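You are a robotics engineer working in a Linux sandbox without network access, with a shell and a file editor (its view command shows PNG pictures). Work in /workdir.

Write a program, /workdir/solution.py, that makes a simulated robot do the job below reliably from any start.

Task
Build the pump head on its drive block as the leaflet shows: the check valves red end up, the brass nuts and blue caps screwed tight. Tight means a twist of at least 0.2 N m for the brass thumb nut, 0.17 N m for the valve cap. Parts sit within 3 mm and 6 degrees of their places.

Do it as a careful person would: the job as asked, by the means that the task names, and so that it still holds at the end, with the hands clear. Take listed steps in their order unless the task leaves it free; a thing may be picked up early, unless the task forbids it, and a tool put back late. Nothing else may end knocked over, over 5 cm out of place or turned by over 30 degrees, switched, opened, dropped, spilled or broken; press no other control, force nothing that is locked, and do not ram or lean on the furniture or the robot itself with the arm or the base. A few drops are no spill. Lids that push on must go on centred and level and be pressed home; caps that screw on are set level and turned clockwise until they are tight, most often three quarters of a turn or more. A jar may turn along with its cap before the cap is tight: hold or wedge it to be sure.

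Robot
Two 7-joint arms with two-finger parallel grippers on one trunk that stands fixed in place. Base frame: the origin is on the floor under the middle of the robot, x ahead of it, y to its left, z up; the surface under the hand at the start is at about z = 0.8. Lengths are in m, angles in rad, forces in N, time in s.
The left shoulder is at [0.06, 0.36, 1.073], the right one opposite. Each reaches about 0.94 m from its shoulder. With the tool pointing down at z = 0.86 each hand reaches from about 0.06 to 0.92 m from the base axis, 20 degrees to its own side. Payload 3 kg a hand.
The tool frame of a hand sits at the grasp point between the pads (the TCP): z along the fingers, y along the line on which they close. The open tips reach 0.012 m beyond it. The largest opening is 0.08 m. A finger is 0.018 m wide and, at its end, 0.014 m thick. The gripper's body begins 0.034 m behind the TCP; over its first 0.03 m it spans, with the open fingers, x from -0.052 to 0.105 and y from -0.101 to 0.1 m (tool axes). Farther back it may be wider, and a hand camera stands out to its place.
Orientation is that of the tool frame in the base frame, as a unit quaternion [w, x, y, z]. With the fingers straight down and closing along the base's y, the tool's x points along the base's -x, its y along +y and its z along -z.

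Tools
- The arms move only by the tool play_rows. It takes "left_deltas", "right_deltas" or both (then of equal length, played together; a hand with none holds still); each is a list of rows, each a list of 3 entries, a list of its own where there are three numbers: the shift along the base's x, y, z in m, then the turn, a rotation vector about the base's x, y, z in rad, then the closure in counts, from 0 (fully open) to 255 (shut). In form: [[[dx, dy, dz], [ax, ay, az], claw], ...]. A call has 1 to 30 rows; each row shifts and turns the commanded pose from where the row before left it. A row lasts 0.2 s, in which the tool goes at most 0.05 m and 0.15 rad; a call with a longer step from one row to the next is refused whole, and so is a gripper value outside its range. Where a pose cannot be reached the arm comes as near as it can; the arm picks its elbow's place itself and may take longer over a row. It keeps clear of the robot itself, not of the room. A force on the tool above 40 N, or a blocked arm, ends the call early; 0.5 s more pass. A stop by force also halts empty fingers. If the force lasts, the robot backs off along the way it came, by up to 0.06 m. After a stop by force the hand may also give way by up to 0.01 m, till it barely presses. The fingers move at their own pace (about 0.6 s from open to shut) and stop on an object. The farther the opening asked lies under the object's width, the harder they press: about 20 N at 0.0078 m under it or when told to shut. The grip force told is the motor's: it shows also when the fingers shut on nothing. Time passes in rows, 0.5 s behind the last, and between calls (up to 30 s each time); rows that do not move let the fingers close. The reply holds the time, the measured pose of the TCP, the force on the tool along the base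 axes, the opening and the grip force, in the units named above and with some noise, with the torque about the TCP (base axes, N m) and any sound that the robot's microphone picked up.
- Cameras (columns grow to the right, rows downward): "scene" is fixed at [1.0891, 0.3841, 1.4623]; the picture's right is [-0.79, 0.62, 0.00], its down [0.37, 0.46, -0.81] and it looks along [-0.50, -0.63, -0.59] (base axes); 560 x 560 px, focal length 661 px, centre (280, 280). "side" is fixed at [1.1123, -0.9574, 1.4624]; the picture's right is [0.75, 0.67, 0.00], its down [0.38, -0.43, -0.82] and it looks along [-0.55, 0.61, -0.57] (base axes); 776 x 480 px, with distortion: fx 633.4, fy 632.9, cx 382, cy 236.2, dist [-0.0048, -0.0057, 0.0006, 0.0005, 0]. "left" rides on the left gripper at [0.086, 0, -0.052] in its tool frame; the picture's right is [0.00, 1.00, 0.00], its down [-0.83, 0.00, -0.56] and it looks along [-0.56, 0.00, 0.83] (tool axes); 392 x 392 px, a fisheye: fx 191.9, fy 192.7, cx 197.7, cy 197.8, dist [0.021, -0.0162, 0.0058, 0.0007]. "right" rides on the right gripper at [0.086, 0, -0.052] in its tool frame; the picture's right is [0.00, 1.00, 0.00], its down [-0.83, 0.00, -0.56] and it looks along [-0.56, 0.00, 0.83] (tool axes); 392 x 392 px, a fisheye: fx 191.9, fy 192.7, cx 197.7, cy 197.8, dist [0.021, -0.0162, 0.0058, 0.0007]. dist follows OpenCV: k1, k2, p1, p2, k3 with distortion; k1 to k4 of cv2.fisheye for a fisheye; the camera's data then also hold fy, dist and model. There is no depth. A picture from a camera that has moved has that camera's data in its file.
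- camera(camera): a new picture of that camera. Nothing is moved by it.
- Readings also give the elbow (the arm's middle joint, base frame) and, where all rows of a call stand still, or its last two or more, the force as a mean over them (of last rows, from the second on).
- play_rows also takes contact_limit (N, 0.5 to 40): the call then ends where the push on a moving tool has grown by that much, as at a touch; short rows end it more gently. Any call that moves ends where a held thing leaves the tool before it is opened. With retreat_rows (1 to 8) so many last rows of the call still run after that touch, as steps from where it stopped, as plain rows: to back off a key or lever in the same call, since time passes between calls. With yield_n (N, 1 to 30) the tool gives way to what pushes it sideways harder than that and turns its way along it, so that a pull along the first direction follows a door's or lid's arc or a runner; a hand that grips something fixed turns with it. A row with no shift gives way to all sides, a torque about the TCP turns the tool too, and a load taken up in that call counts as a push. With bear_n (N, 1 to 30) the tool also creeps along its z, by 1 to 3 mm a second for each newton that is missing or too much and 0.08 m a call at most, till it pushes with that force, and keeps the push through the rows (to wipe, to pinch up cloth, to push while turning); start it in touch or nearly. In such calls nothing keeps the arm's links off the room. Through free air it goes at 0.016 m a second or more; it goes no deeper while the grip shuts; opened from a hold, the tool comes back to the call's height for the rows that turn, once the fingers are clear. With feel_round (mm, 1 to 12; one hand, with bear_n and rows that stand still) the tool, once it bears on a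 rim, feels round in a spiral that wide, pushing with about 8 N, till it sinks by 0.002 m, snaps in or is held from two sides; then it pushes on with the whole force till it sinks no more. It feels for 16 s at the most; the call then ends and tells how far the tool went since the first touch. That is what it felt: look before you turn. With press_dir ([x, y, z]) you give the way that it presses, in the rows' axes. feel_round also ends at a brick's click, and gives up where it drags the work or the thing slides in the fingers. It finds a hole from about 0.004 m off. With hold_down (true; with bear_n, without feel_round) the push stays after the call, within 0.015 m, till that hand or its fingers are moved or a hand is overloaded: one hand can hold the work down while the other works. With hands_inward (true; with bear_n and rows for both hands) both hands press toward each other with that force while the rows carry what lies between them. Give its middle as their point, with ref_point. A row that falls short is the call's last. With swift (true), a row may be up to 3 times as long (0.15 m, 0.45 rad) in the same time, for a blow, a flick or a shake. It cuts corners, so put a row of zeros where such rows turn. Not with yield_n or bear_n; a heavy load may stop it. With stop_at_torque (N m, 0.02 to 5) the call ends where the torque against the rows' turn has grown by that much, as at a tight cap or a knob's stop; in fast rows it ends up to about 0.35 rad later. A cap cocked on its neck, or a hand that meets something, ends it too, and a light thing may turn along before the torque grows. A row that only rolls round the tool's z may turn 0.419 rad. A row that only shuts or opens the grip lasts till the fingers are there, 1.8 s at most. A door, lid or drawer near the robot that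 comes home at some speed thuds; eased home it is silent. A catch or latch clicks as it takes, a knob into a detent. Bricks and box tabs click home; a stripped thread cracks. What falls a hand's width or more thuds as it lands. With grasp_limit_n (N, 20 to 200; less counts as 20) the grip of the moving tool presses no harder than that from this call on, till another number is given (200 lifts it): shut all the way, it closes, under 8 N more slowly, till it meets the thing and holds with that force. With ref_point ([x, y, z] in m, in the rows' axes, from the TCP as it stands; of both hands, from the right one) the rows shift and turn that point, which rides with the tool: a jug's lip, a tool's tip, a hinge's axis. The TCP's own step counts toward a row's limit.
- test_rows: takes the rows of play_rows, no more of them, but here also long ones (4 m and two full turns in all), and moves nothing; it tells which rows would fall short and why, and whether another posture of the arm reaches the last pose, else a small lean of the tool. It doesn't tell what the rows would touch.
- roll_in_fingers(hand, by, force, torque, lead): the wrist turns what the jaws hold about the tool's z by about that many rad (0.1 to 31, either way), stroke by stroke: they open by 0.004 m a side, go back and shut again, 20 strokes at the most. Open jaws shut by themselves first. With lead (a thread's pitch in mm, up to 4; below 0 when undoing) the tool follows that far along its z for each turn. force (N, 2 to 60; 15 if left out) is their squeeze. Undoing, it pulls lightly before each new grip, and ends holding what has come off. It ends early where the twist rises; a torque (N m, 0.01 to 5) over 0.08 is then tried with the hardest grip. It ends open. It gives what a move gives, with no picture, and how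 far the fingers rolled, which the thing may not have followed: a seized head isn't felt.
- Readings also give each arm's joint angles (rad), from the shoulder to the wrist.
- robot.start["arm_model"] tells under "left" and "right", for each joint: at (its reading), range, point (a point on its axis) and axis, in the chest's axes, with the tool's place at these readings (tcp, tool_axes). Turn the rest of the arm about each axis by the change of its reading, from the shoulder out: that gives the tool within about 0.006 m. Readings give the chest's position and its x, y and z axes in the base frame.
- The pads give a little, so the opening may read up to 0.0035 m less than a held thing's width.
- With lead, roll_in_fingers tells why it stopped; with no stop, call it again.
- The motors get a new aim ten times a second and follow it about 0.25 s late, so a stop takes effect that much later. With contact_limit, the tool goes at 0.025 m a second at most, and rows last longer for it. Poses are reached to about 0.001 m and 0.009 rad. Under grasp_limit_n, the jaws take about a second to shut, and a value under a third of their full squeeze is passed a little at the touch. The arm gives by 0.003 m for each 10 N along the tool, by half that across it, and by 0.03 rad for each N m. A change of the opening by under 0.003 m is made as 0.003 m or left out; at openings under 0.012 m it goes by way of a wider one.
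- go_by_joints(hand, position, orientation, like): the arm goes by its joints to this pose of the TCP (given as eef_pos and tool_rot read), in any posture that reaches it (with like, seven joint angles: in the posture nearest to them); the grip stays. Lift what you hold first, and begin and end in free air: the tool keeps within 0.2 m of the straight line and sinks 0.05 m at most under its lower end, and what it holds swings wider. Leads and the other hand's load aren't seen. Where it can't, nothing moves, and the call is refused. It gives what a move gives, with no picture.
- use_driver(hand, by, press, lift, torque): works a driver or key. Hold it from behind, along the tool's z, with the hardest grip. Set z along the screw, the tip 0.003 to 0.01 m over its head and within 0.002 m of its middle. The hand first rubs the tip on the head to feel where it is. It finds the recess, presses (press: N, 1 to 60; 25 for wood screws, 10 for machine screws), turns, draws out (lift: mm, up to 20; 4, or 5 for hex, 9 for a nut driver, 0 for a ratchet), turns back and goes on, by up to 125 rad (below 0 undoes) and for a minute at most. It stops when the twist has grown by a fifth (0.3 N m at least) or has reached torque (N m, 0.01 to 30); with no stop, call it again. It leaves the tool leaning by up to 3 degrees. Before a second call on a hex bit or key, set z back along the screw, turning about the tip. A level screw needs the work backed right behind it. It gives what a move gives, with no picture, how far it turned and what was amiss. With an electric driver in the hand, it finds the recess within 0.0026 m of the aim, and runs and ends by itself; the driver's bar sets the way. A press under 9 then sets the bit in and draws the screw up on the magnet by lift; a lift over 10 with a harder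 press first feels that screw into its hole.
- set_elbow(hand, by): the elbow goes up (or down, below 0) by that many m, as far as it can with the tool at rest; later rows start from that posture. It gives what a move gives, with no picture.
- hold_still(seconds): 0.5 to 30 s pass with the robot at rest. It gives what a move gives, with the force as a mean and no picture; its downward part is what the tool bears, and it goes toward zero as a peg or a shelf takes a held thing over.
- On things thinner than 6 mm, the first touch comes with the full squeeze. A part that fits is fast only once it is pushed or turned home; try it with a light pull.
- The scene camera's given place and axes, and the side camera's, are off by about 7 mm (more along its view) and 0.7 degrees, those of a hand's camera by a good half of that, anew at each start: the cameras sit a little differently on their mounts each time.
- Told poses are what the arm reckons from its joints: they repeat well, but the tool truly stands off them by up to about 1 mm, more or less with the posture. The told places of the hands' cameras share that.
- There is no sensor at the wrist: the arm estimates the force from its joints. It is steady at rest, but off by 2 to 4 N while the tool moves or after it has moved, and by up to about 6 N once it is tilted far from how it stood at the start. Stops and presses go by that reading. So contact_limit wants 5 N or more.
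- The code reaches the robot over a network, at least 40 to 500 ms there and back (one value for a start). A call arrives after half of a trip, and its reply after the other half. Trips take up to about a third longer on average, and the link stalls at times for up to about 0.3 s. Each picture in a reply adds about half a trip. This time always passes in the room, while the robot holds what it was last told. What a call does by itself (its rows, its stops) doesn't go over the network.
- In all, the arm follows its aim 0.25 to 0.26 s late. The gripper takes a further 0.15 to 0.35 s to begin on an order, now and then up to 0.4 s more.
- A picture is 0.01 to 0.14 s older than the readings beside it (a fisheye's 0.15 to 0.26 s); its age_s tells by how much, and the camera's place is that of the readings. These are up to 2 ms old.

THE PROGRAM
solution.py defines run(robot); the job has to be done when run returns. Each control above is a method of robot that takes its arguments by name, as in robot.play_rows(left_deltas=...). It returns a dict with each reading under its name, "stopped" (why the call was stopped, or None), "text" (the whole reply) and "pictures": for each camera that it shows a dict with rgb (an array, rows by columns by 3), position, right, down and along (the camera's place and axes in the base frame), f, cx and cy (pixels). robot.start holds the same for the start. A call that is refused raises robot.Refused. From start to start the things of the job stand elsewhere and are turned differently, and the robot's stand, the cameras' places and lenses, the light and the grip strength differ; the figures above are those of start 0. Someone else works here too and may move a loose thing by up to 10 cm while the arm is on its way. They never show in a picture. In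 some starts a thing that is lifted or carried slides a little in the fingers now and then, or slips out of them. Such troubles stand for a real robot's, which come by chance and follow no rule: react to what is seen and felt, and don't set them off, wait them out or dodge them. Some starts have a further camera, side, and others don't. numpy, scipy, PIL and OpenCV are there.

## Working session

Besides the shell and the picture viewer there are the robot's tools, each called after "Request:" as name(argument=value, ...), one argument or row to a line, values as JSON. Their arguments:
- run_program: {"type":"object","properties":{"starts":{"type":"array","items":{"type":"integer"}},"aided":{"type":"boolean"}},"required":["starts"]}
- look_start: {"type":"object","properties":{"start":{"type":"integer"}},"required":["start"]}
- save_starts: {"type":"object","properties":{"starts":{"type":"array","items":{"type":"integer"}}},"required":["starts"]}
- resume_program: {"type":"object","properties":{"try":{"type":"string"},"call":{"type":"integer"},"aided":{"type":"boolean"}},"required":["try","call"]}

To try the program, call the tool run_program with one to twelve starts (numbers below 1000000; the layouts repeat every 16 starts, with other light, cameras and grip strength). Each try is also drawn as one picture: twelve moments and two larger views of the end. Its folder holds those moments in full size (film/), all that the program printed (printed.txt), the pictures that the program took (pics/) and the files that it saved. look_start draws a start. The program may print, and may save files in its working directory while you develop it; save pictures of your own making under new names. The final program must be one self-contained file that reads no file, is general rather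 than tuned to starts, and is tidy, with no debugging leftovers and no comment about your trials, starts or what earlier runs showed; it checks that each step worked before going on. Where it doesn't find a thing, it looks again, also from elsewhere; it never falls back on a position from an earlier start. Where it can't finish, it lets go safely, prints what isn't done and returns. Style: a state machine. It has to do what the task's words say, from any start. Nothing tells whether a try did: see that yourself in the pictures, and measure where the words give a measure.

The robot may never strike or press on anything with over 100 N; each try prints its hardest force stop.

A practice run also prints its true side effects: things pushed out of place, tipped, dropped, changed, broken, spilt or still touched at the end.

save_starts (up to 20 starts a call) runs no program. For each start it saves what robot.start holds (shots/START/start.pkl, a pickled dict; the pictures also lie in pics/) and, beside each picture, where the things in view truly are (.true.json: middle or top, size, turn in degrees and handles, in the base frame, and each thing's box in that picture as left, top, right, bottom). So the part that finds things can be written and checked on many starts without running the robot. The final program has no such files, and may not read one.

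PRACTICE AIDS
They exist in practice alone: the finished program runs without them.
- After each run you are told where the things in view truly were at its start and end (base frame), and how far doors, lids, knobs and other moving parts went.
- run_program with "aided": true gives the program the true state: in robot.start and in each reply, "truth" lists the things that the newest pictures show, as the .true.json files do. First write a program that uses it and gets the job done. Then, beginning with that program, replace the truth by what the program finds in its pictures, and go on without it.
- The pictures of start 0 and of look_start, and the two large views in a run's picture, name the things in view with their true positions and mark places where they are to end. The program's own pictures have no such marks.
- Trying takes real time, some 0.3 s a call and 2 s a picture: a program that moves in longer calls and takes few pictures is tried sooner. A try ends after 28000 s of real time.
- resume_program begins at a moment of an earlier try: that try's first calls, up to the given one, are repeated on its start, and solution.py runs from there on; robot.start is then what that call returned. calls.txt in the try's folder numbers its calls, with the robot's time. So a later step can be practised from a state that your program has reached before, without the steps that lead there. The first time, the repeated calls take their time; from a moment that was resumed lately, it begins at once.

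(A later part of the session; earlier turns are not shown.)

```bash
cd /workdir && md5sum solution.py old/solution_049.py && ls src dev && grep -n "GENTLE_GRIP\|def screw\|def tighten\|def top_\|TWIST" src/*.py
```

```text
df68e61d978140202c41e01d5fae1829  solution.py
df68e61d978140202c41e01d5fae1829  old/solution_049.py
dev:
aided.py
allrows.pkl
atplace.py
base.py
bench.py
blind.py
build.sh
cab.py
calls.py
cands
corr0.pkl
d1.py
d2.py
d3.py
data.py
dropdata.py
dropper.py
e_cap.py
e_drag.py
e_far.py
e_hand.py
e_high.py
e_mech.py
e_noise.py
e_nut.py
e_sem.py
e_top.py
ed.py
f1.py
f2.py
f3.py
f4.py
f5.py
f6.py
f7.py
f8.py
f9.py
fall.py
falls
falls.pkl
far.py
final.py
g1.py
gs.py
h1.py
inhand.py
judge.py
k1.py
k2.py
k3.py
k4.py
keys.py
lg.py
lib.py
lib_before.py
m0.py
measure.py
mix.py
mock.py
moved.py
onblock.py
ortho.py
p1.py
p2.py
pics.py
placed.py
plans.py
r1.py
r2.py
rec.py
replan.py
s1.py
s2.py
s3.py
show.py
skip.py
slips.py
t1.py
t2.py
tail.py
top.py
tr.py
tv.py
tw.pkl
tw.py
tw2.py
tw3.py
tw4.py
twist.py
u1.py
u2.py
u3.py
u4.py
u5.py
u6.py
u7.py
u8.py
u9.py
v1.py
w1.py
w2.py
w3.py
w4.py
x1.py
x2.py
x3.py
x4.py
x5.py
x6.py
y1.py
y2.py
y3.py
y4.py
y5.py
y6.py
z1.py

src:
00_head.py
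10_shapes.py
20_view.py
30_find.py
35_scene.py
40_arm.py
50_plan.py
60_job.py
src/30_find.py:96:def top_of(solids, pose):
src/60_job.py:14:GENTLE_GRIP = 20  # the pads then slip on a part that is tight, rather than turn the block along
src/60_job.py:648:    def screw(self):
src/60_job.py:661:            arm.shut(GENTLE_GRIP)
src/60_job.py:688:    def tighten(self):
```

```bash
cd /workdir && sed -n 1,60p src/60_job.py
```

```text
# ---------------------------------------------------------------------------- the job

ON_BLOCK = np.array([0.0006, 0.0006, 0.0004, 0.001, 0.001, 0.007])
SEATED = np.array([0.001, 0.001, 0.003, 0.002, 0.002, 0.01])
IN_HAND = np.array([0.0002, 0.0006, 0.0002, 0.002, 0.004, 0.003])
SLID = np.array([0.0003, 0.0006, 0.002, 0.002, 0.004, 0.003])
SWUNG = np.array([0.0003, 0.0006, 0.002, 0.002, 0.05, 0.003])
TURNED = np.array([0.0006, 0.0005, 0.002, 0.05, 0.002, 0.05])  # along the link's own axes
BASE_PLAY = 0.0005
UNSEEN_SLIDE = 0.0035  # how far a part may have slid down in the fingers without it showing
OVERHEAD = 0.13
ASIDE = 0.4  # how far the leaflet is slid out of the way
GENTLE_GRIP = 20  # the pads then slip on a part that is tight, rather than turn the block along
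MOST_TRIES, MOST_ROUNDS = 24, 6

# Places of the left camera over the bench (mirrored for the right one), high up and lower down.
HIGH_LOOKS = ((0.45, 0.5, math.pi), (0.45, 0.15, math.pi), (0.72, 0.15, -1.57), (0.72, 0.5, -1.57))
LOW_LOOKS = ((0.48, 0.1), (0.66, 0.1), (0.85, 0.1), (0.85, 0.33), (0.66, 0.33), (0.48, 0.33),
             (0.52, 0.56), (0.78, 0.56))
# Looks at the block: heading against the way out from the shoulder, lean, slant and distance.
BLOCK_LOOKS = ((-1.57, 0, 0.55, 0.17), (3.14, 0, 0.55, 0.17), (3.14, 0.4, 0, 0.17),
               (3.14, -0.3, 0.8, 0.2), (1.57, 0, 0, 0.14), (1.57, 0, 0.55, 0.17))


def find_slide(shape, hold, down, views):
    """The pose that best explains the views, of a part that may have slid down between the pads.

    A part that is not round may also have swung about them.
    """
    finds = []
    for by, swing in grid_of((0.002, 0.005, 0.008), (0,) if shape.is_round else (-0.12, 0, 0.12)):
        thing = Thing(shape, nudged(hold, by * down, (0, swing, 0), PAD * UP))
        fit([thing], views, SLID if shape.is_round else SWUNG, 4)
        finds.append(Find(support(thing, views), thing))
    return ranked(finds)[0]


def find_turn(hold, views):
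    """How far the link has turned about its own upright, between pads that hold it end to end."""
    finds = []
    for by, turn in grid_of((0, 0.003), (-0.1, 0, 0.1)):
        thing = Thing(LINK, nudged(hold, by * UP) @ upright(0, 0, 0, turn))
        fit([thing], views, TURNED, 4, axes=hold[:3, :3])
        finds.append(Find(support(thing, views), thing))
    return yaw_of(inverse(hold) @ ranked(finds)[0].thing.pose)


def find_placed(fitting, seat, views, blockers):
    """The best find of a part on its way down to its seat, or on it; rated 0 if it is out of line."""
    guesses = grid_of(np.arange(0, fitting.entry - fitting.seat - 0.002, 0.0025),
                      (0, -0.13, 0.13) if fitting.shape is LINK else (0,))
    merit, found = ranked(try_guess(fitting.shape, nudged(seat, by * UP, turn * UP), views, blockers, SEATED, 5.0)
                          for by, turn in guesses)[0]
    *aside, proud = (found.pose - seat)[:3, 3]
    in_line = norm(aside) < 0.003 and proud > -0.002 and norm(turn_between(seat, found.pose)) < 0.06
    return Find(merit * in_line, found)


class Job:
```

```bash
cd /workdir && sed -n 630,790p src/60_job.py
```

```text
    def review(self):
        """Looks whether a part that left the fingers near its place has come down on it."""
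        fitting, views = self.fitting, self.views_of_place()
        if not self.measure_place(views):
            return self.lose(self.scene.block)
        merit, found = find_placed(fitting, self.place_at(fitting.seat, self.turn), views, self.scene.others())
        note("review", merit, found)
        if merit < SEEN:
            return self.search
        found.fitted, self.part = True, found
        self.scene.things.append(found)
        return self.inspect

    def sector(self, stance, sink):
        cloud = self.scene.cloud(self.part)
        return clear_sector(self.arm, stance, sink, cloud, self.fitting.width + SNUG_PLAY)

    def screw(self):
        """Turns the part down its thread, stroke by stroke, and on against its seat."""
        arm, fitting, part = self.arm, self.fitting, self.part
        seated = self.place_at(fitting.seat + fitting.grip)[:3, 3]
        proud = max(0.0, self.foot_height() - fitting.seat)
        to_turn = math.tau * (proud / fitting.pitch + 0.7)
        low, high = self.sector(stance_at(seated + proud * UP, arm.stance[3]), proud)
        note("sector", low, high, seated, proud)
        if high - low < 0.4:
            raise Trouble(f"the hand has no room to turn the {part.shape.name}")
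        while to_turn > 0:
            arm.open_to(fitting.width + SNUG_PLAY)
            arm.roll_to(stance_at(seated + proud * UP, high))
            arm.shut(GENTLE_GRIP)
            if abs(arm.opening - fitting.width) > 0.0035:
                raise Trouble(f"the {part.shape.name} is not on its thread")
            angle = min(high - low, max(to_turn, 0.5))
            sink = min(proud, fitting.pitch * angle / math.tau)
            arm.roll_by(-angle, -sink)
            proud, to_turn = proud - sink, to_turn - angle
            note("stroke", arm.push)
        arm.open_to(fitting.width + SNUG_PLAY)
        return self.tighten

    def bear_on_top(self, yaw, force):
        """Presses the finger tips on the part's top.  Returns the gap that is left to its seat."""
        arm, fitting = self.arm, self.fitting
        seated = self.place_at(fitting.seat + fitting.top + TIPS)[:3, 3]
        over = stance_at(seated + (max(fitting.stop, self.foot_height()) - fitting.seat + 0.003) * UP, yaw)
        arm.rise(max(0.0, over[2] - arm.stance[2]))
        arm.roll_to(raised(over, arm.stance[2] - over[2]))
        arm.open_to(fitting.tips)
        arm.settle(over)
        arm.press(force)
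        gap = arm.pose[2, 3] - seated[2]
        if gap < -0.0025:
            raise Trouble(f"the {self.part.shape.name} is not felt where it should be")
        self.part.pose = self.place_at(fitting.seat + gap, self.turn)
        return gap

    def tighten(self):
        """Twists the part under the finger tips, which pass on more than the pads do.

        It is tight when it takes the twist, and a whole round has brought it no lower.
        """
        arm, fitting = self.arm, self.fitting
        low, high = self.sector(arm.stance, 0.0)
        end = max(low, high - 1.2)
        self.gaps.append(self.bear_on_top(high, 26))
        felt = arm.roll_by(arm.turn_to(end), step=0.07, stop_at_torque=fitting.twist + 0.03)
        note("twist", self.gaps[-1], arm.push, felt)
        if felt:
            self.bear_on_top(high, 26)
            arm.roll_by(arm.turn_to(end), step=0.07)
        note("twisted", arm.push)
        arm.rise(0.02)
        earlier, latest = [math.inf, *self.gaps][-2:]
        self.part.fast = felt and latest < 0.0015 and earlier - latest < 0.0003
        return self.inspect if self.part.fast or len(self.gaps) % 2 == 0 else self.screw

    def push_home(self):
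        """Presses the part onto its seat."""
        self.gaps.append(self.bear_on_top(self.arm.stance[3], 32))
        note("push", self.gaps[-1], self.arm.push)
        self.part.fast = self.gaps[-1] < 0.0015
        return self.inspect

    # States: trouble, and the end

    def recover(self):
        """Gets the hand clear after a setback, puts down what it holds, and looks again."""
        for arm in self.arms:
            arm.aim = arm.pose
        if self.builder is None:
            return self.survey
        arm = self.arm
        if arm.held and arm.grips:
            if not self.has_width():
                # It may hang by its very top.
                top = arm.held.cloud()[:, 2].max() - apply(arm.pose, PAD * UP)[2]
                arm.hold = nudged(arm.hold, -top * arm.pose[2, :3])
            grasp = Grasp(0.0, arm, arm.stance, arm.hold, arm.opening, arm.opening + SNUG_PLAY, False)
            spots = (self.find_spot(grasp, tilt) for tilt in no_worse(arm.held))
            self.spot = next(filter(None, spots), self.origin)
            arm.held.doubtful = self.tries > 3
            return self.set_down
        on_its_way = arm.held is not None and self.turn is not None
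        self.back_off()
        if self.part is None:
            return self.sweep
        self.lost_at = self.part.middle
        if on_its_way and norm((self.lost_at - self.place_at(0.0)[:3, 3])[:2]) < 0.06:
            return self.review
        return self.search

    def back_off(self):
        """Lets go of what the fingers grip, and lifts the hand."""
        arm = self.arm
        if arm.held:
            self.scene.forget(arm.held)
            arm.give_up()
        if arm.grips:
            arm.open_to(arm.opening + 0.009)
        try:
            arm.rise(arm.lifted(arm.stance, min(arm.stance[2] + 0.05, HIGH))[2] - arm.stance[2])
        except Trouble:
            arm.work_free()
            raise

    def unload(self):
        """Puts down on the spot whatever the hand still carries, and lifts the hand."""
        arm = self.arm
        if arm.held and arm.grips:
            arm.feel_toward(raised(arm.stance, BENCH - arm.lowest_point(arm.stance)))
        self.back_off()

    def abandon(self):
        """Gives up the steps that are left, with a few tries in hand to tidy up."""
        self.abandoned, self.steps, self.tries = self.steps, [], MOST_TRIES - 6
        self.unload()
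        return self.choose

    def finish(self):
        """Takes the hands away, and tells what is not done."""
        self.arm = self.arm or self.arms[0]
        try:
            self.unload()
            self.park(self.arm)
        except (Trouble, self.robot.Refused) as trouble:
            print(f"finish: {trouble}")
        undone = [f"a {fitting.shape.name} is not fitted" for fitting, _ in self.abandoned + self.steps]
        undone += [f"a {thing.shape.name} was not felt to be fast"
                   for thing in self.scene.things if thing.fitted and not thing.fast]
        if self.leaflet_offset() > 0.02:
            undone.append("the leaflet is not back in its place")
        if undone:
            print("not done:", "; ".join(undone))
        else:
            print("done: all parts are seated, and the nuts and caps took their twist")


def run(robot):
    Job(robot).run()
```

```bash
cd /workdir && cat src/40_arm.py
```

```text
# ---------------------------------------------------------------------------- the arms

FULL_OPENING = 0.08
UPPER_ARM, FOREARM, ELBOW_SET = 0.3266, 0.3928, 0.0825
WRIST_BACK, WRIST_ASIDE = 0.207, 0.088
LINK_RADIUS, ELBOW_RADIUS = 0.058, 0.093
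HAND_BOXES = [(np.array(low), np.array(high)) for low, high in (
    ((-0.023, -0.102, -0.055), (0.023, 0.102, -0.034)),  # palm
    ((-0.032, -0.102, -0.155), (0.032, 0.102, -0.055)),  # body
    ((-0.053, -0.019, -0.083), (-0.03, 0.019, -0.045)),  # box at the back
    ((0.068, -0.016, -0.083), (0.106, 0.016, -0.046)),  # camera
    ((0.03, -0.008, -0.1), (0.07, 0.008, -0.068)))]  # camera stalk
CARRY_HEIGHT = BENCH + 0.06
HIGH = BENCH + 0.34
SIDE_LIMIT = 0.76  # how far to either side the arms may go, clear of what stands beside the bench
STIFFNESS = 3300  # N for each m that the arm gives along the tool


def pose_of(stance):
    """The tool's pose for a stance: x, y, z, the heading of its camera side, lean and roll.

    The fingers lean toward the camera side, about the line on which they close.
    """
    (x, y, z), (ch, cl, cr), (sh, sl, sr) = stance[:3], map(math.cos, stance[3:]), map(math.sin, stance[3:])
    return np.array([[ch * cl, ch * sl * sr + sh * cr, ch * sl * cr - sh * sr, x],
                     [sh * cl, sh * sl * sr - ch * cr, sh * sl * cr + ch * sr, y],
                     [sl, -cl * sr, -cl * cr, z],
                     [0, 0, 0, 1]])


def stance_of(pose):
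    yaw, pitch, roll = Rotation.from_matrix(pose[:3, :3]).as_euler("ZYX")
    return np.append(pose[:3, 3], [yaw, -pitch, wrap(roll - math.pi)])


def stance_at(point, yaw, lean=0.0, roll=0.0):
    return np.append(point, [yaw, lean, roll])


def stance_with_eye(eye, yaw, lean):
    return stance_at(eye - apply(pose_of(stance_at((0, 0, 0), yaw, lean)), CAMERA_AT), yaw, lean)


def raised(stance, by):
    return stance + [0, 0, by, 0, 0, 0]


def backed(stance, by):
    """The stance drawn back along the fingers."""
    return np.append(apply(pose_of(stance), (0, 0, -by)), stance[3:])


def between(a, b, shift=0.04, turn=0.14):
    """Evenly spaced stances from just after a up to b."""
    yaw, lean, roll = np.abs(b - a)[3:]
    count = max(1, math.ceil(norm(b[:3] - a[:3]) / shift), math.ceil(math.hypot(yaw + roll, lean) / turn))
    return [a + (b - a) * (i + 1) / count for i in range(count)]


def stretches(way):
    """A way cut into pieces, in none of which the tool turns far."""
    turned = np.cumsum(norm(np.diff(way, axis=0, prepend=way[:1])[:, 3:]))
    count = max(1, math.ceil(turned[-1] / 1.6))
    pieces = np.split(way, np.searchsorted(turned, np.arange(1, count) * turned[-1] / count) + 1)
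    return [list(piece) for piece in pieces]


@functools.lru_cache(maxsize=50)
def hand_corners(opening):
    return np.vstack([grid_of(*zip(low, high)) for low, high in HAND_BOXES + finger_boxes(opening)])


def hand_floor(stance, opening):
    """The height of the hand's lowest point."""
    return apply(pose_of(stance), hand_corners(opening))[:, 2].min()


def box_gap(points, low, high):
    beyond = np.maximum(low - points, points - high)
    return norm(np.maximum(beyond, 0)) + np.minimum(beyond.max(-1), 0)


def line_gap(points, a, b):
    along = np.clip((points - a) @ (b - a) / ((b - a) @ (b - a)), 0, 1)
    return norm(points - a - along[:, None] * (b - a))


class Arm:
    """One arm: its reach, its room to move, its moves, its grip and its camera."""

    def __init__(self, robot, side, readings):
        self.robot, self.side, self.readings = robot, side, readings
        model = robot.start["arm_model"][side]
        self.shoulder = np.add(robot.start["chest position"], model["point"][0])
        self.outward = math.copysign(1, self.shoulder[1])
        sign = math.copysign(1, np.dot(model["axis"][6], model["tool_axes"][2]))
        self.roll_range = sorted(sign * limit for limit in model["range"][6])
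        self.mount = Mount()
        self.aim = self.pose
        self.claw = 0
        self.held, self.hold = None, None

    # Readings

    def reading(self, name):
        return self.readings[f"{self.side}_{name}"]

    @property
    def pose(self):
        turn = Rotation.from_quat(np.roll(self.reading("tool_rot"), -1))
        return frame(self.reading("eef_pos"), turn.as_rotvec())

    @property
    def stance(self):
        return stance_of(self.aim)

    @property
    def opening(self):
        return self.reading("grip_width")

    @property
    def grips(self):
        """Whether the fingers press on something between them."""
        return self.opening > 0.002 and self.reading("gripper_force") > 5

    @property
    def force(self):
        return np.array(self.reading("force"))

    @property
    def push(self):
        """The force with which the tool bears down."""
        return self.force[2]

    def call(self, control, **arguments):
        reply = getattr(self.robot, control)(**arguments)
        self.readings.update(reply)
        if self.held:
            self.held.pose = self.pose @ self.hold
            if not self.grips:
                raise Trouble(f"the {self.held.shape.name} has left the fingers")
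        return reply

    def look(self):
        picture = self.call("camera", camera=self.side)["pictures"][self.side]
        return View(picture, self.mount, self.pose, self.opening, self.held)

    def viewpoint(self, target, cloud, yaw, lean, slant, distance, yaw_cost=0.5):
        """The clear stance nearest to a wish: to see `target` from so far, at such a slant."""
        grid = grid_of(yaw + np.arange(-12, 12) * math.tau / 24, {lean, -0.25, 0.0, 0.3, 0.6},
                       {slant, -0.6, -0.3, 0.0, 0.3, 0.6, 0.9}, distance * np.array([1, 1.2, 1.5, 1.9, 2.4]))
        off_centre = grid[:, 2] + grid[:, 1] - CAMERA_SLANT
        grid = grid[(off_centre > -0.68) & (off_centre < 0.35)]
        cost = np.abs(grid - [yaw, lean, slant, distance]) @ [yaw_cost, 1.0, 1.0, 1.5 / distance]
        for yaw, lean, slant, distance in grid[np.argsort(cost)]:
            eye = target + distance * (math.sin(slant) * heading(yaw) + math.cos(slant) * UP)
            if norm(eye - self.shoulder) < 1.0:
                stance = stance_with_eye(eye, yaw, lean)
                if self.can_take(stance, cloud, 0.085):
                    return stance
        return None

    # Reach and room

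    def posture(self, pose):
        """Wrist, elbow, stretch to spare and the wrist's angle to spare, with the elbow up."""
        axis = pose[:3, 2]
        hub = pose[:3, 3] - WRIST_BACK * axis
        inward = back = unit(self.shoulder - hub)
        for _ in range(3):
            aside = back + 0.6 * inward
            aside = unit(aside - (aside @ axis) * axis)
            wrist = hub + WRIST_ASIDE * aside
            span = math.dist(wrist, self.shoulder)
            ahead = (wrist - self.shoulder) / span
            above = unit(UP - ahead[2] * ahead)
            out = (span ** 2 + UPPER_ARM ** 2 - FOREARM ** 2) / (2 * span)
            elbow = self.shoulder + out * ahead + math.sqrt(max(UPPER_ARM ** 2 - out ** 2, 0)) * above
            back = unit(elbow + ELBOW_SET * above - wrist)
        low, high = self.roll_range
        roll = math.atan2(-aside @ pose[:3, 1], aside @ pose[:3, 0])
        under = unit(back[2] * back - UP)
        bend = axis @ under + 0.7 * (axis @ np.cross(back, under)) ** 2  # below 0 the wrist would flip
        crowding = math.dist(wrist[:2], self.shoulder[:2] * [1, -1]) - 0.21  # by the other shoulder
        return (wrist, elbow, min(UPPER_ARM + FOREARM - span, span - 0.24, crowding),
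                min((high - low) / 2 - abs(wrap(roll - (high + low) / 2)), bend + 0.24))

    def easy_yaw(self, point):
        """The heading of the camera side with which the wrist is in the middle of its range."""
        return bearing(point, self.shoulder) - sum(self.roll_range) / 2

    def turn_to(self, yaw):
        """How far the upright tool has to turn to a heading, the way round that the wrist allows."""
        easy = self.easy_yaw(self.stance[:3])
        return wrap(yaw - easy) - wrap(self.stance[3] - easy)

    def spare_reach(self, stance):
        """How much farther the arm could stretch here; below 0 where it can't take the stance."""
        _, _, stretch, angle = self.posture(pose_of(stance))
        return stretch if angle > 0.12 else -1.0

    def room(self, stance, cloud, opening, load=True):
        """The least gap from the arm (and its load) to a cloud of points; below 0 past the side limit."""
        pose = pose_of(stance)
        low, high = np.array(HAND_BOXES + finger_boxes(opening)).transpose(1, 0, 2)
        local = (cloud - pose[:3, 3]) @ pose[:3, :3]
        local = local[box_gap(local, low.min(0), high.max(0)) < (0.07 if self.held else 0.02)]
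        gaps = [box_gap(local[:, None], low, high).min(initial=0.02)]
        if self.held and load:
            shape, inside = self.held.shape, apply(inverse(self.hold), local)
            gaps.append(box_gap(inside, shape.low, shape.high).min(initial=0.03) - 0.01)
        wrist, elbow, _, _ = self.posture(pose)
        cheek = wrist - self.outward * 0.09 * unit(np.cross(pose[:3, 2], wrist - pose[:3, 3]))
        across = 0.05 * unit(np.cross(UP, elbow - self.shoulder))
        limbs = [(*apply(pose, [(0, 0, -0.15), (0, 0, -0.24)]), LINK_RADIUS), (wrist, cheek, LINK_RADIUS),
                 (cheek, elbow, LINK_RADIUS), ((wrist + elbow) / 2, elbow, LINK_RADIUS),
                 (elbow - across, elbow + across, ELBOW_RADIUS), (self.shoulder + 0.12 * UP, elbow, ELBOW_RADIUS)]
        widest = np.abs(apply(pose, hand_corners(opening))[:, 1]).max()
        if max(widest, *(abs(end[1]) + radius for _, end, radius in limbs)) > SIDE_LIMIT:
            return -1.0
        tall = cloud[cloud[:, 2] > min(wrist[2], pose[2, 3] - 0.15 * pose[2, 2]) - 0.1]
        return min(gaps + [line_gap(tall, a, b).min(initial=1.0) - radius for a, b, radius in limbs])

    def is_clear(self, stance, cloud, gap, over_bench=0.011):
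        return (hand_floor(stance, self.opening) > BENCH + over_bench
                and self.room(stance, cloud, self.opening) > gap)

    def can_take(self, stance, cloud, over_bench=0.012):
        return self.spare_reach(stance) > 0.004 and self.is_clear(stance, cloud, 0.012, over_bench)

    def holding(self, part, hold, width):
        """A stand-in for this arm with a part in its fingers, to plan with."""
        arm = copy.copy(self)
        arm.readings = {**self.readings, f"{self.side}_grip_width": width}
        arm.held, arm.hold = part, hold
        return arm

    def lowest_point(self, stance):
        """The height of the finger tips, or of the load's underside."""
        tips = stance[2] - 0.015
        if not self.held:
            return tips
        return min(tips, apply(pose_of(stance) @ self.hold, self.held.shape.cloud)[:, 2].min())

    # Moves

    def rows(self, stances):
        poses = [self.aim] + [pose_of(stance) for stance in stances]
        return {f"{self.side}_deltas": [
            [(b[:3, 3] - a[:3, 3]).tolist(), turn_between(a, b).tolist(), self.claw]
            for a, b in zip(poses, poses[1:])]}

    def play(self, stances, **options):
        """Plays rows through the stances.  Returns why the robot stopped early, or None."""
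        for first in range(0, len(stances), 30):
            batch = stances[first:first + 30]
            reply = self.call("play_rows", **self.rows(batch), **options)
            if reply["stopped"] or "out of reach" in reply["text"]:
                self.aim = self.pose
                return reply["stopped"] or "out of reach"
            self.aim = pose_of(batch[-1])
        return None

    def glide(self, stances):
        """Goes through stances in free air, and comes to rest at the last."""
        for _ in range(3):
            stop = self.play(stances + stances[-1:] * 2)
            if stop:
                raise Trouble(f"the {self.side} arm did not get through ({stop})")
            if norm(self.pose[:3, 3] - stances[-1][:3]) < 0.002:
                return
            self.aim = self.pose
            stances = self.line_to(stances[-1])
        raise Trouble(f"the {self.side} arm fell short")

    def line_to(self, goal, step=0.02):
        start = self.stance
        return between(start, np.append(goal[:3], start[3:] + wrap(goal[3:] - start[3:])), step)

    def lifted(self, stance, height):
        """The stance raised to carry its load over the bench, and on to a height if in reach."""
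        stance = raised(stance, max(0.0, CARRY_HEIGHT - self.lowest_point(stance)))
        while stance[2] < height and self.spare_reach(raised(stance, 0.01)) > 0.002:
            stance = raised(stance, 0.01)
        return stance

    def routes(self, start, goal, straight):
        """Ways to a goal, the plainest first: up, across (`straight`, or by a further point too) and down."""
        turn = wrap(goal[3] - start[3])
        middle = (start[:2] + goal[:2]) / 2
        inward = unit(self.shoulder[:2] - middle)
        detours = [middle + inward * a + inward[::-1] * [b, -b] for a, b in (
            (0, 0), (0.1, 0), (-0.1, 0), (0.1, 0.15), (0.1, -0.15), (-0.15, 0.15), (-0.15, -0.15))]
        for height in BENCH + np.array([0, 0.1, 0.13, 0.16, 0.2, 0.25, 0.3, 0.35, 0.4]):
            ends = [(self.lifted(start, height), self.lifted(end, height), end) for end in (
                goal + [0, 0, 0, start[3] + by - goal[3], 0, 0]
                for by in (turn, turn - math.copysign(math.tau, turn)))]
            yield from ends
            if height > BENCH + 0.15 and not straight:
                for (first, last, end), detour, share in itertools.product(ends, detours, (1, 0, 0.5)):
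                    turned = (first + share * (last - first))[3:]
                    yield first, np.concatenate([detour, [height], turned]), last, end

    def clear_ways(self, start, goal, cloud, straight=False):
        """The routes to a goal that are within reach and clear of the cloud, row by row."""
        for first, *further, end in self.routes(start, goal, straight):
            legs = zip([first] + further, further)
            across = [first] + [s for a, b in legs for s in between(a, b, 0.02, 0.1)]
            upward = between(start, first, 0.02)[1:] + between(across[-1], end, 0.02)
            if (all(self.spare_reach(s) > 0.001 for s in across + upward)
                    and all(self.is_clear(s, cloud, 0.01) for s in across)
                    and all(self.room(s, cloud, self.opening, False) > 0 for s in upward)):
                corners, way = [start, first] + further + [end], []
                for a, b in zip(corners, corners[1:]):
                    if norm(b - a) > 1e-4:
                        brisk = norm((b - a)[:2]) > 1e-4 and not self.held
                        way += between(a, b, 0.04 if brisk else 0.024) + [b]
                yield way or [end]

    def go_toward(self, goal, cloud, even_if_wound=False):
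        """Follows a clear way to a stance, till the shoulder turns over.  Tells whether there was one."""
        for way in itertools.islice(self.clear_ways(self.stance, goal, cloud), 12):
            if "every row is in reach" in self.robot.test_rows(**self.rows(thinned(np.array(way), 30)))["text"]:
                for stretch in stretches(way):
                    self.glide(stretch)
                    self.lift_elbow()
                    if self.is_wound and not even_if_wound:
                        break
                return True
        return False

    def try_travel(self, goal, cloud):
        """Goes to a stance by a clear way.  Tells whether there was one."""
        for _ in range(2):
            if self.is_wound:
                self.unwind(cloud)
            if not self.go_toward(goal, cloud):
                return False
            if not self.is_wound:
                return True
        return False

    def lift_elbow(self):
        """Brings the elbow back up where it has swung aside.  The lower it is, the more that matters."""
        highest = self.posture(self.pose)[1][2]
        sag = highest - self.reading("elbow")[2]
        if sag > (0.03 if highest > BENCH + 0.44 else 0.009):
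            self.call("set_elbow", hand=self.side, by=float(sag))

    @property
    def is_wound(self):
        """Whether the shoulder has turned over, which keeps the elbow from rising."""
        return abs(self.reading("joint angles")[2]) > 1.6

    def unwind(self, cloud):
        """Turns the shoulder back, high up where the upper arm stands upright."""
        point = self.shoulder + 0.57 * heading(-0.2 * self.outward) + 0.1 * UP
        rest = stance_at(point, self.easy_yaw(point))
        for stance in (self.lifted(self.stance, rest[2]), rest):
            self.go_toward(stance, cloud, even_if_wound=True)
        if norm(self.stance[:3] - point) > 0.02:
            raise Trouble(f"the {self.side} arm has no way to unwind")
        first, _, third, *others = self.reading("joint angles")
        self.call("go_by_joints", hand=self.side, position=self.reading("eef_pos"),
                  orientation=self.reading("tool_rot"), like=[first + third, 0.0, 0.0, *others])
        self.aim = self.pose

    def travel(self, goal, cloud):
        if not self.try_travel(goal, cloud):
            raise Trouble(f"the {self.side} arm has no clear way")

    def settle(self, goal):
        """Trims the pose in free air.  The arm ignores tiny steps, so each goes by a small hop."""
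        target = pose_of(goal)
        self.play(self.line_to(goal))
        for _ in range(3):
            miss, twist = self.pose[:3, 3] - goal[:3], turn_between(target, self.pose)
            if norm(miss * [1, 1, 0.4]) < 0.0005 and norm(twist * [0.5, 0.5, 1]) < 0.004:
                return
            self.aim = nudged(target, 0.7 * miss, 0.7 * twist)
            self.play([goal + [0, 0, 0.003, 0.02, 0, 0], goal])

    def feel_toward(self, goal, step=0.004, limit=7):
        """Goes straight to a stance close by, till it touches.  Returns how far it fell short."""
        short = norm(self.pose[:3, 3] - goal[:3])
        for attempt in range(4):
            stop = self.play(self.line_to(goal, step), contact_limit=limit)
            before, short = short, norm(self.pose[:3, 3] - goal[:3])
            if not stop or short < 0.0015 or (attempt and short > before - 0.001):
                break
            step = 0.002
        return short

    def feel_round(self):
        """Bears down lightly and feels for the hole under the load.  Tells whether it felt one."""
        stop = self.play([self.stance] * 3, bear_n=8, press_dir=[0, 0, -1], feel_round=3)
        self.aim = self.pose if stop else nudged(self.pose, -UP * max(0.0, self.push) / STIFFNESS)
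        return "held from two sides" in (stop or "")

    def press(self, force):
        """Goes down step by step till it bears with about that force, giving way to the side."""
        unloaded = self.force
        for _ in range(14):
            missing = min(force - self.push, 12)
            if missing < 2.5:
                return
            aside = 0.6 * (self.force - unloaded)[:2] * (self.push > 5)
            if self.play([self.stance + np.array([*aside, -missing, 0, 0, 0]) / STIFFNESS]):
                break
        raise Trouble(f"the {self.side} hand could not press as it should")

    def rise(self, by):
        self.glide(between(self.stance, raised(self.stance, by), 0.015))

    def work_free(self):
        """Feels a little way toward the middle of the arm's reach, which lies well over the bench."""
        way = unit(self.shoulder + (0.55, 0, 0.2) - self.stance[:3])
        self.feel_toward(self.stance + [*0.03 * way, 0, 0, 0])

    def roll_by(self, angle, lift=0.0, step=0.35, **options):
        """Turns the upright tool on the spot.  Tells whether a twist stopped it."""
        stop = self.play(between(self.stance, self.stance + [0, 0, lift, angle, 0, 0], turn=step), **options)
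        if stop and "torque" not in stop:
            raise Trouble(f"the {self.side} wrist did not get round ({stop})")
        return bool(stop)

    def roll_to(self, goal):
        """Turns the empty hand on the spot and then shifts it a little, to a stance."""
        self.roll_by(self.turn_to(goal[3]))
        if norm(self.pose[:3, 3] - self.aim[:3, 3]) > 0.0012:
            self.aim = self.pose
        self.play(self.line_to(goal, 0.01))

    def open_to(self, opening):
        self.claw = int(np.clip(round(255 * (1 - opening / FULL_OPENING)), 0, 255))
        self.play([self.stance])

    def shut(self, most_force=200):
        self.claw = 255
        self.play([self.stance], grasp_limit_n=most_force)

    def open_wide(self, cloud):
        """Opens the fingers all the way, at a height where they have the room."""
        if self.claw:
            by = next((by for by in np.arange(0, 0.2, 0.01)
                       if self.room(raised(self.stance, by), cloud, FULL_OPENING) > 0.005), 0.2)
            if by:
                self.rise(by)
            self.open_to(FULL_OPENING)

    def take(self, part, hold):
        self.held, self.hold = part, hold
        part.held, part.pose = True, self.pose @ hold

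    def give_up(self):
        """Notes that the load is no longer carried."""
        if self.held:
            self.held.held, self.held = False, None

    def release(self, opening):
        self.give_up()
        self.open_to(opening)
```

```bash
cd /workdir && cat dev/e_top.py; cat dev/twist.py; cat dev/build.sh; cat dev/final.py; ls; ls runs 2>/dev/null | tail
```

```text
def note(*a): pass
def run(robot):
    np.set_printoptions(precision=2, suppress=True, linewidth=200)
    readings = dict(robot.start); a = Arm(robot, SIDE, readings); a.claw = 161
    axis = a.pose[:3, 3].copy(); axis[2] = 0
    ref = a.stance[3] + a.reading('joint angles')[6]
    def state():
        T = readings['truth']
        P = [t for t in T if t['name'] == NAME and norm(np.subtract(t['centre'][:2], axis[:2])) < 0.025]
        B = [t for t in T if 'block' in t['name']]
        return P[0]['yaw'] - B[0]['yaw'], B[0]['yaw'], np.array([*P[0]['centre'][:2], 0])
    a.look(); y0, b0, c0 = state(); off = axis - c0
    def yaw(): return round((state()[0] - y0 + 180) % 360 - 180), round(state()[1] - b0)
    def centre():
        c = state()[2] + off
        if norm(c - axis) > 0.0012: axis[:] = c
    def to(z, head, opening, shift=0.0):
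        a.play(a.line_to(raised(a.stance, max(0.0, TOP + TIPS + 0.005 - a.stance[2])), 0.01)); a.open_to(opening); centre()
        g = stance_at(axis + z * UP + shift * heading(head + math.pi / 2), head)
        a.roll_to(raised(g, TOP + TIPS + 0.005 - z)); a.settle(g)
    def pads(force, angle=-2.4, step=0.35):
        to(GRIP, ref + (1.8 if angle < 0 else 0.5), WIDTH + 0.007); a.shut(force); g = a.reading('gripper_force'); a.roll_by(angle, step=step); a.open_to(WIDTH + 0.007)
        return yaw()
    def top(tips, force, q7, angle, step=0.07, **k):
        to(TOP + TIPS + 0.003, ref - q7, tips)
        a.press(force); s1, f1 = stance_of(a.pose), a.force
        stop = a.play(between(a.stance, a.stance + [0, 0, 0, angle, 0, 0], turn=step), **k)
        return f"{yaw()} N {f1[2]} d {1e3*(stance_of(a.pose)-s1)[:2]} F {a.force} {(stop or '')[:18]}"
    def push(force, inner=0.0085):
        head = math.radians(state()[1]); head += math.pi * (abs(wrap(head - (ref + 1.0))) > math.pi / 2)
        to(TOP + TIPS + 0.003, head, 0.04, 0.02 - inner)
        a.press(force); f0 = a.force; out = []; p0 = a.pose[:3, 3]
        for i in range(9):
            stop = a.play([a.stance + [*(-0.002 * heading(head)), 0, 0, 0]] * 1)
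            out.append(f"{(a.force - f0) @ heading(head):.0f}N/{a.push:.0f}/{-1e3 * (a.pose[:3, 3] - p0) @ heading(head):.1f}:{yaw()[0]}")
            if stop: out.append('stop'); break
        return ' '.join(out) + f' block {yaw()[1]} {1e3 * (state()[2] - c0)[:2]}'
    def attempt(name, f, *args, **k):
        try: print(name, args, k or '', f(*args, **k))
        except Trouble as t: print(name, args, t); a.aim = a.pose
    attempt('undo', pads, 45, 0.35, 0.07); attempt('push', push, 27); attempt('push', push, 27); attempt('push', push, 27)
    attempt('undo', pads, 45, 0.7, 0.07)
    for force in (20, 20, 25, 30, 35): attempt('pads', pads, force)
    attempt('pads', pads, 45, -1.0, 0.1)
    for args in ((0.013, 26, -2.2, -1.2), (0.013, 32, -2.2, -1.2), (0.013, 32, -1.0, -1.2), (0.013, 32, 0.2, -1.2), (0.018, 32, -1.0, -1.2), (0.013, 30, -2.2, -2.4)):
        attempt('undo', pads, 45, math.radians(max(12, 12 - yaw()[0])), 0.07)
        attempt('top', top, *args); attempt('top', top, *args)
    a.play(a.line_to(raised(a.stance, 0.03), 0.01))
SIDE, NAME, TOP, GRIP, WIDTH = 'right', 'valve cap', 0.930, 0.928, 0.0226


# practice only: measures the twist that a screwed part holds
SERIES = []
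def _yaws(j):
    T = j.arm.readings.get('truth') or []
    P = [t for t in T if SHAPES.get(t['name']) is j.part.shape and norm(np.subtract(t['centre'], j.part.middle)) < 0.02]
    B = [t for t in T if SHAPES.get(t['name']) is BLOCK]
    return (P[0]['yaw'] if P else np.nan), (B[0]['yaw'] if B else np.nan)
def _series(j, tag, steps):
    arm, out = j.arm, []
    for _ in range(steps):
        arm.play([arm.stance + [0, 0, 0, -0.015, 0, 0]])
        for k in range(3):
            if k: arm.call('hold_still', seconds=0.5)
            out.append([arm.reading('ft_torque')[2], *_yaws(j), stance_of(arm.pose)[3], *arm.force, arm.reading('gripper_force'), *arm.pose[:2, 3]])
    SERIES.append((j.part.shape.name, j.x, tag, np.array(out))); pickle.dump(SERIES, open('series.pkl', 'wb'))
def _test(j, tag):
    arm, f = j.arm, j.fitting
    seated = j.place_at(f.seat + f.grip)[:3, 3]
    arm.open_to(f.width + SNUG_PLAY)
    low, high = j.sector(stance_at(seated, arm.stance[3]), 0.0)
    arm.roll_to(stance_at(seated, high - 0.2 * (high - low))); arm.look()
    _series(j, tag + ' open', 12)
    arm.shut()
    _series(j, tag + ' shut', 40)
    arm.open_to(f.width + SNUG_PLAY)
    _series(j, tag + ' after', 8)
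_screw, _tighten, _roll = Job.screw, Job.tighten, Arm.roll_by
def screw(self):
    nxt = _screw(self)
    print('after screw', self.part.shape.name, self.x, _yaws(self))
    if self.x < 0 and not self.gaps: _test(self, 'early')
    return nxt
def tighten(self):
    nxt = _tighten(self)
    print('after tighten', self.part.shape.name, self.x, _yaws(self), self.part.fast)
    if self.part.fast:
        _test(self, 'final'); self.arm.rise(0.02)
        print('after test', _yaws(self))
    return nxt
Job.screw, Job.tighten = screw, tighten
#!/bin/bash
# usage: build.sh [extra files...]  -> solution.py
cd /workdir; cat src/[0-9]*.py > dev/lib.py; cat dev/lib.py "$@" > solution.py; python3 -m py_compile solution.py
"""writes the tidy solution.py"""
import glob,re,ast,sys
s=''.join(open(f).read() for f in sorted(glob.glob('/workdir/src/[0-9]*.py')))
s=''.join(l for l in s.splitlines(True) if not re.match(r'\s*note\(.*\)\s*$',l))
assert 'note(' not in s
s=re.sub(r'\n+(# -{20,} [^\n]*\n)',r'\n\n\n\1',s)
tree=ast.parse(s); open(sys.argv[1] if len(sys.argv)>1 else '/workdir/solution.py','w').write(s)
print(len(s.splitlines()),'lines; long:',[(i+1,len(l)) for i,l in enumerate(s.splitlines()) if len(l)>120])
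names=set()
for n in ast.walk(tree):
    if isinstance(n,(ast.FunctionDef,ast.ClassDef)): names.add(n.name)
    if isinstance(n,ast.Name) and isinstance(n.ctx,ast.Store) and n.id.isupper(): names.add(n.id)
    if isinstance(n,ast.Attribute) and isinstance(n.ctx,ast.Store): names.add(n.attr)
loads={n.id for n in ast.walk(tree) if isinstance(n,ast.Name) and isinstance(n.ctx,ast.Load)}|{n.attr for n in ast.walk(tree) if isinstance(n,ast.Attribute) and isinstance(n.ctx,ast.Load)}
print('unused:',sorted(names-loads))
for f in ast.walk(tree):
    if isinstance(f,ast.FunctionDef):
        st={n.id for n in ast.walk(f) if isinstance(n,ast.Name) and isinstance(n.ctx,ast.Store)}|{a.arg for a in f.args.args}
        ld={n.id for n in ast.walk(f) if isinstance(n,ast.Name) and isinstance(n.ctx,ast.Load)}
        u=[x for x in st-ld if not x.startswith('_') and x!='self']
        if u: print('  local',f.name,u)
__pycache__
dev
old
pics
runs
shots
solution.py
src
start0
v
049_start195
049_start196
049_start197
049_start198
049_start199
049_start200
050_start163
050_start166
051_start173
052_start163
```

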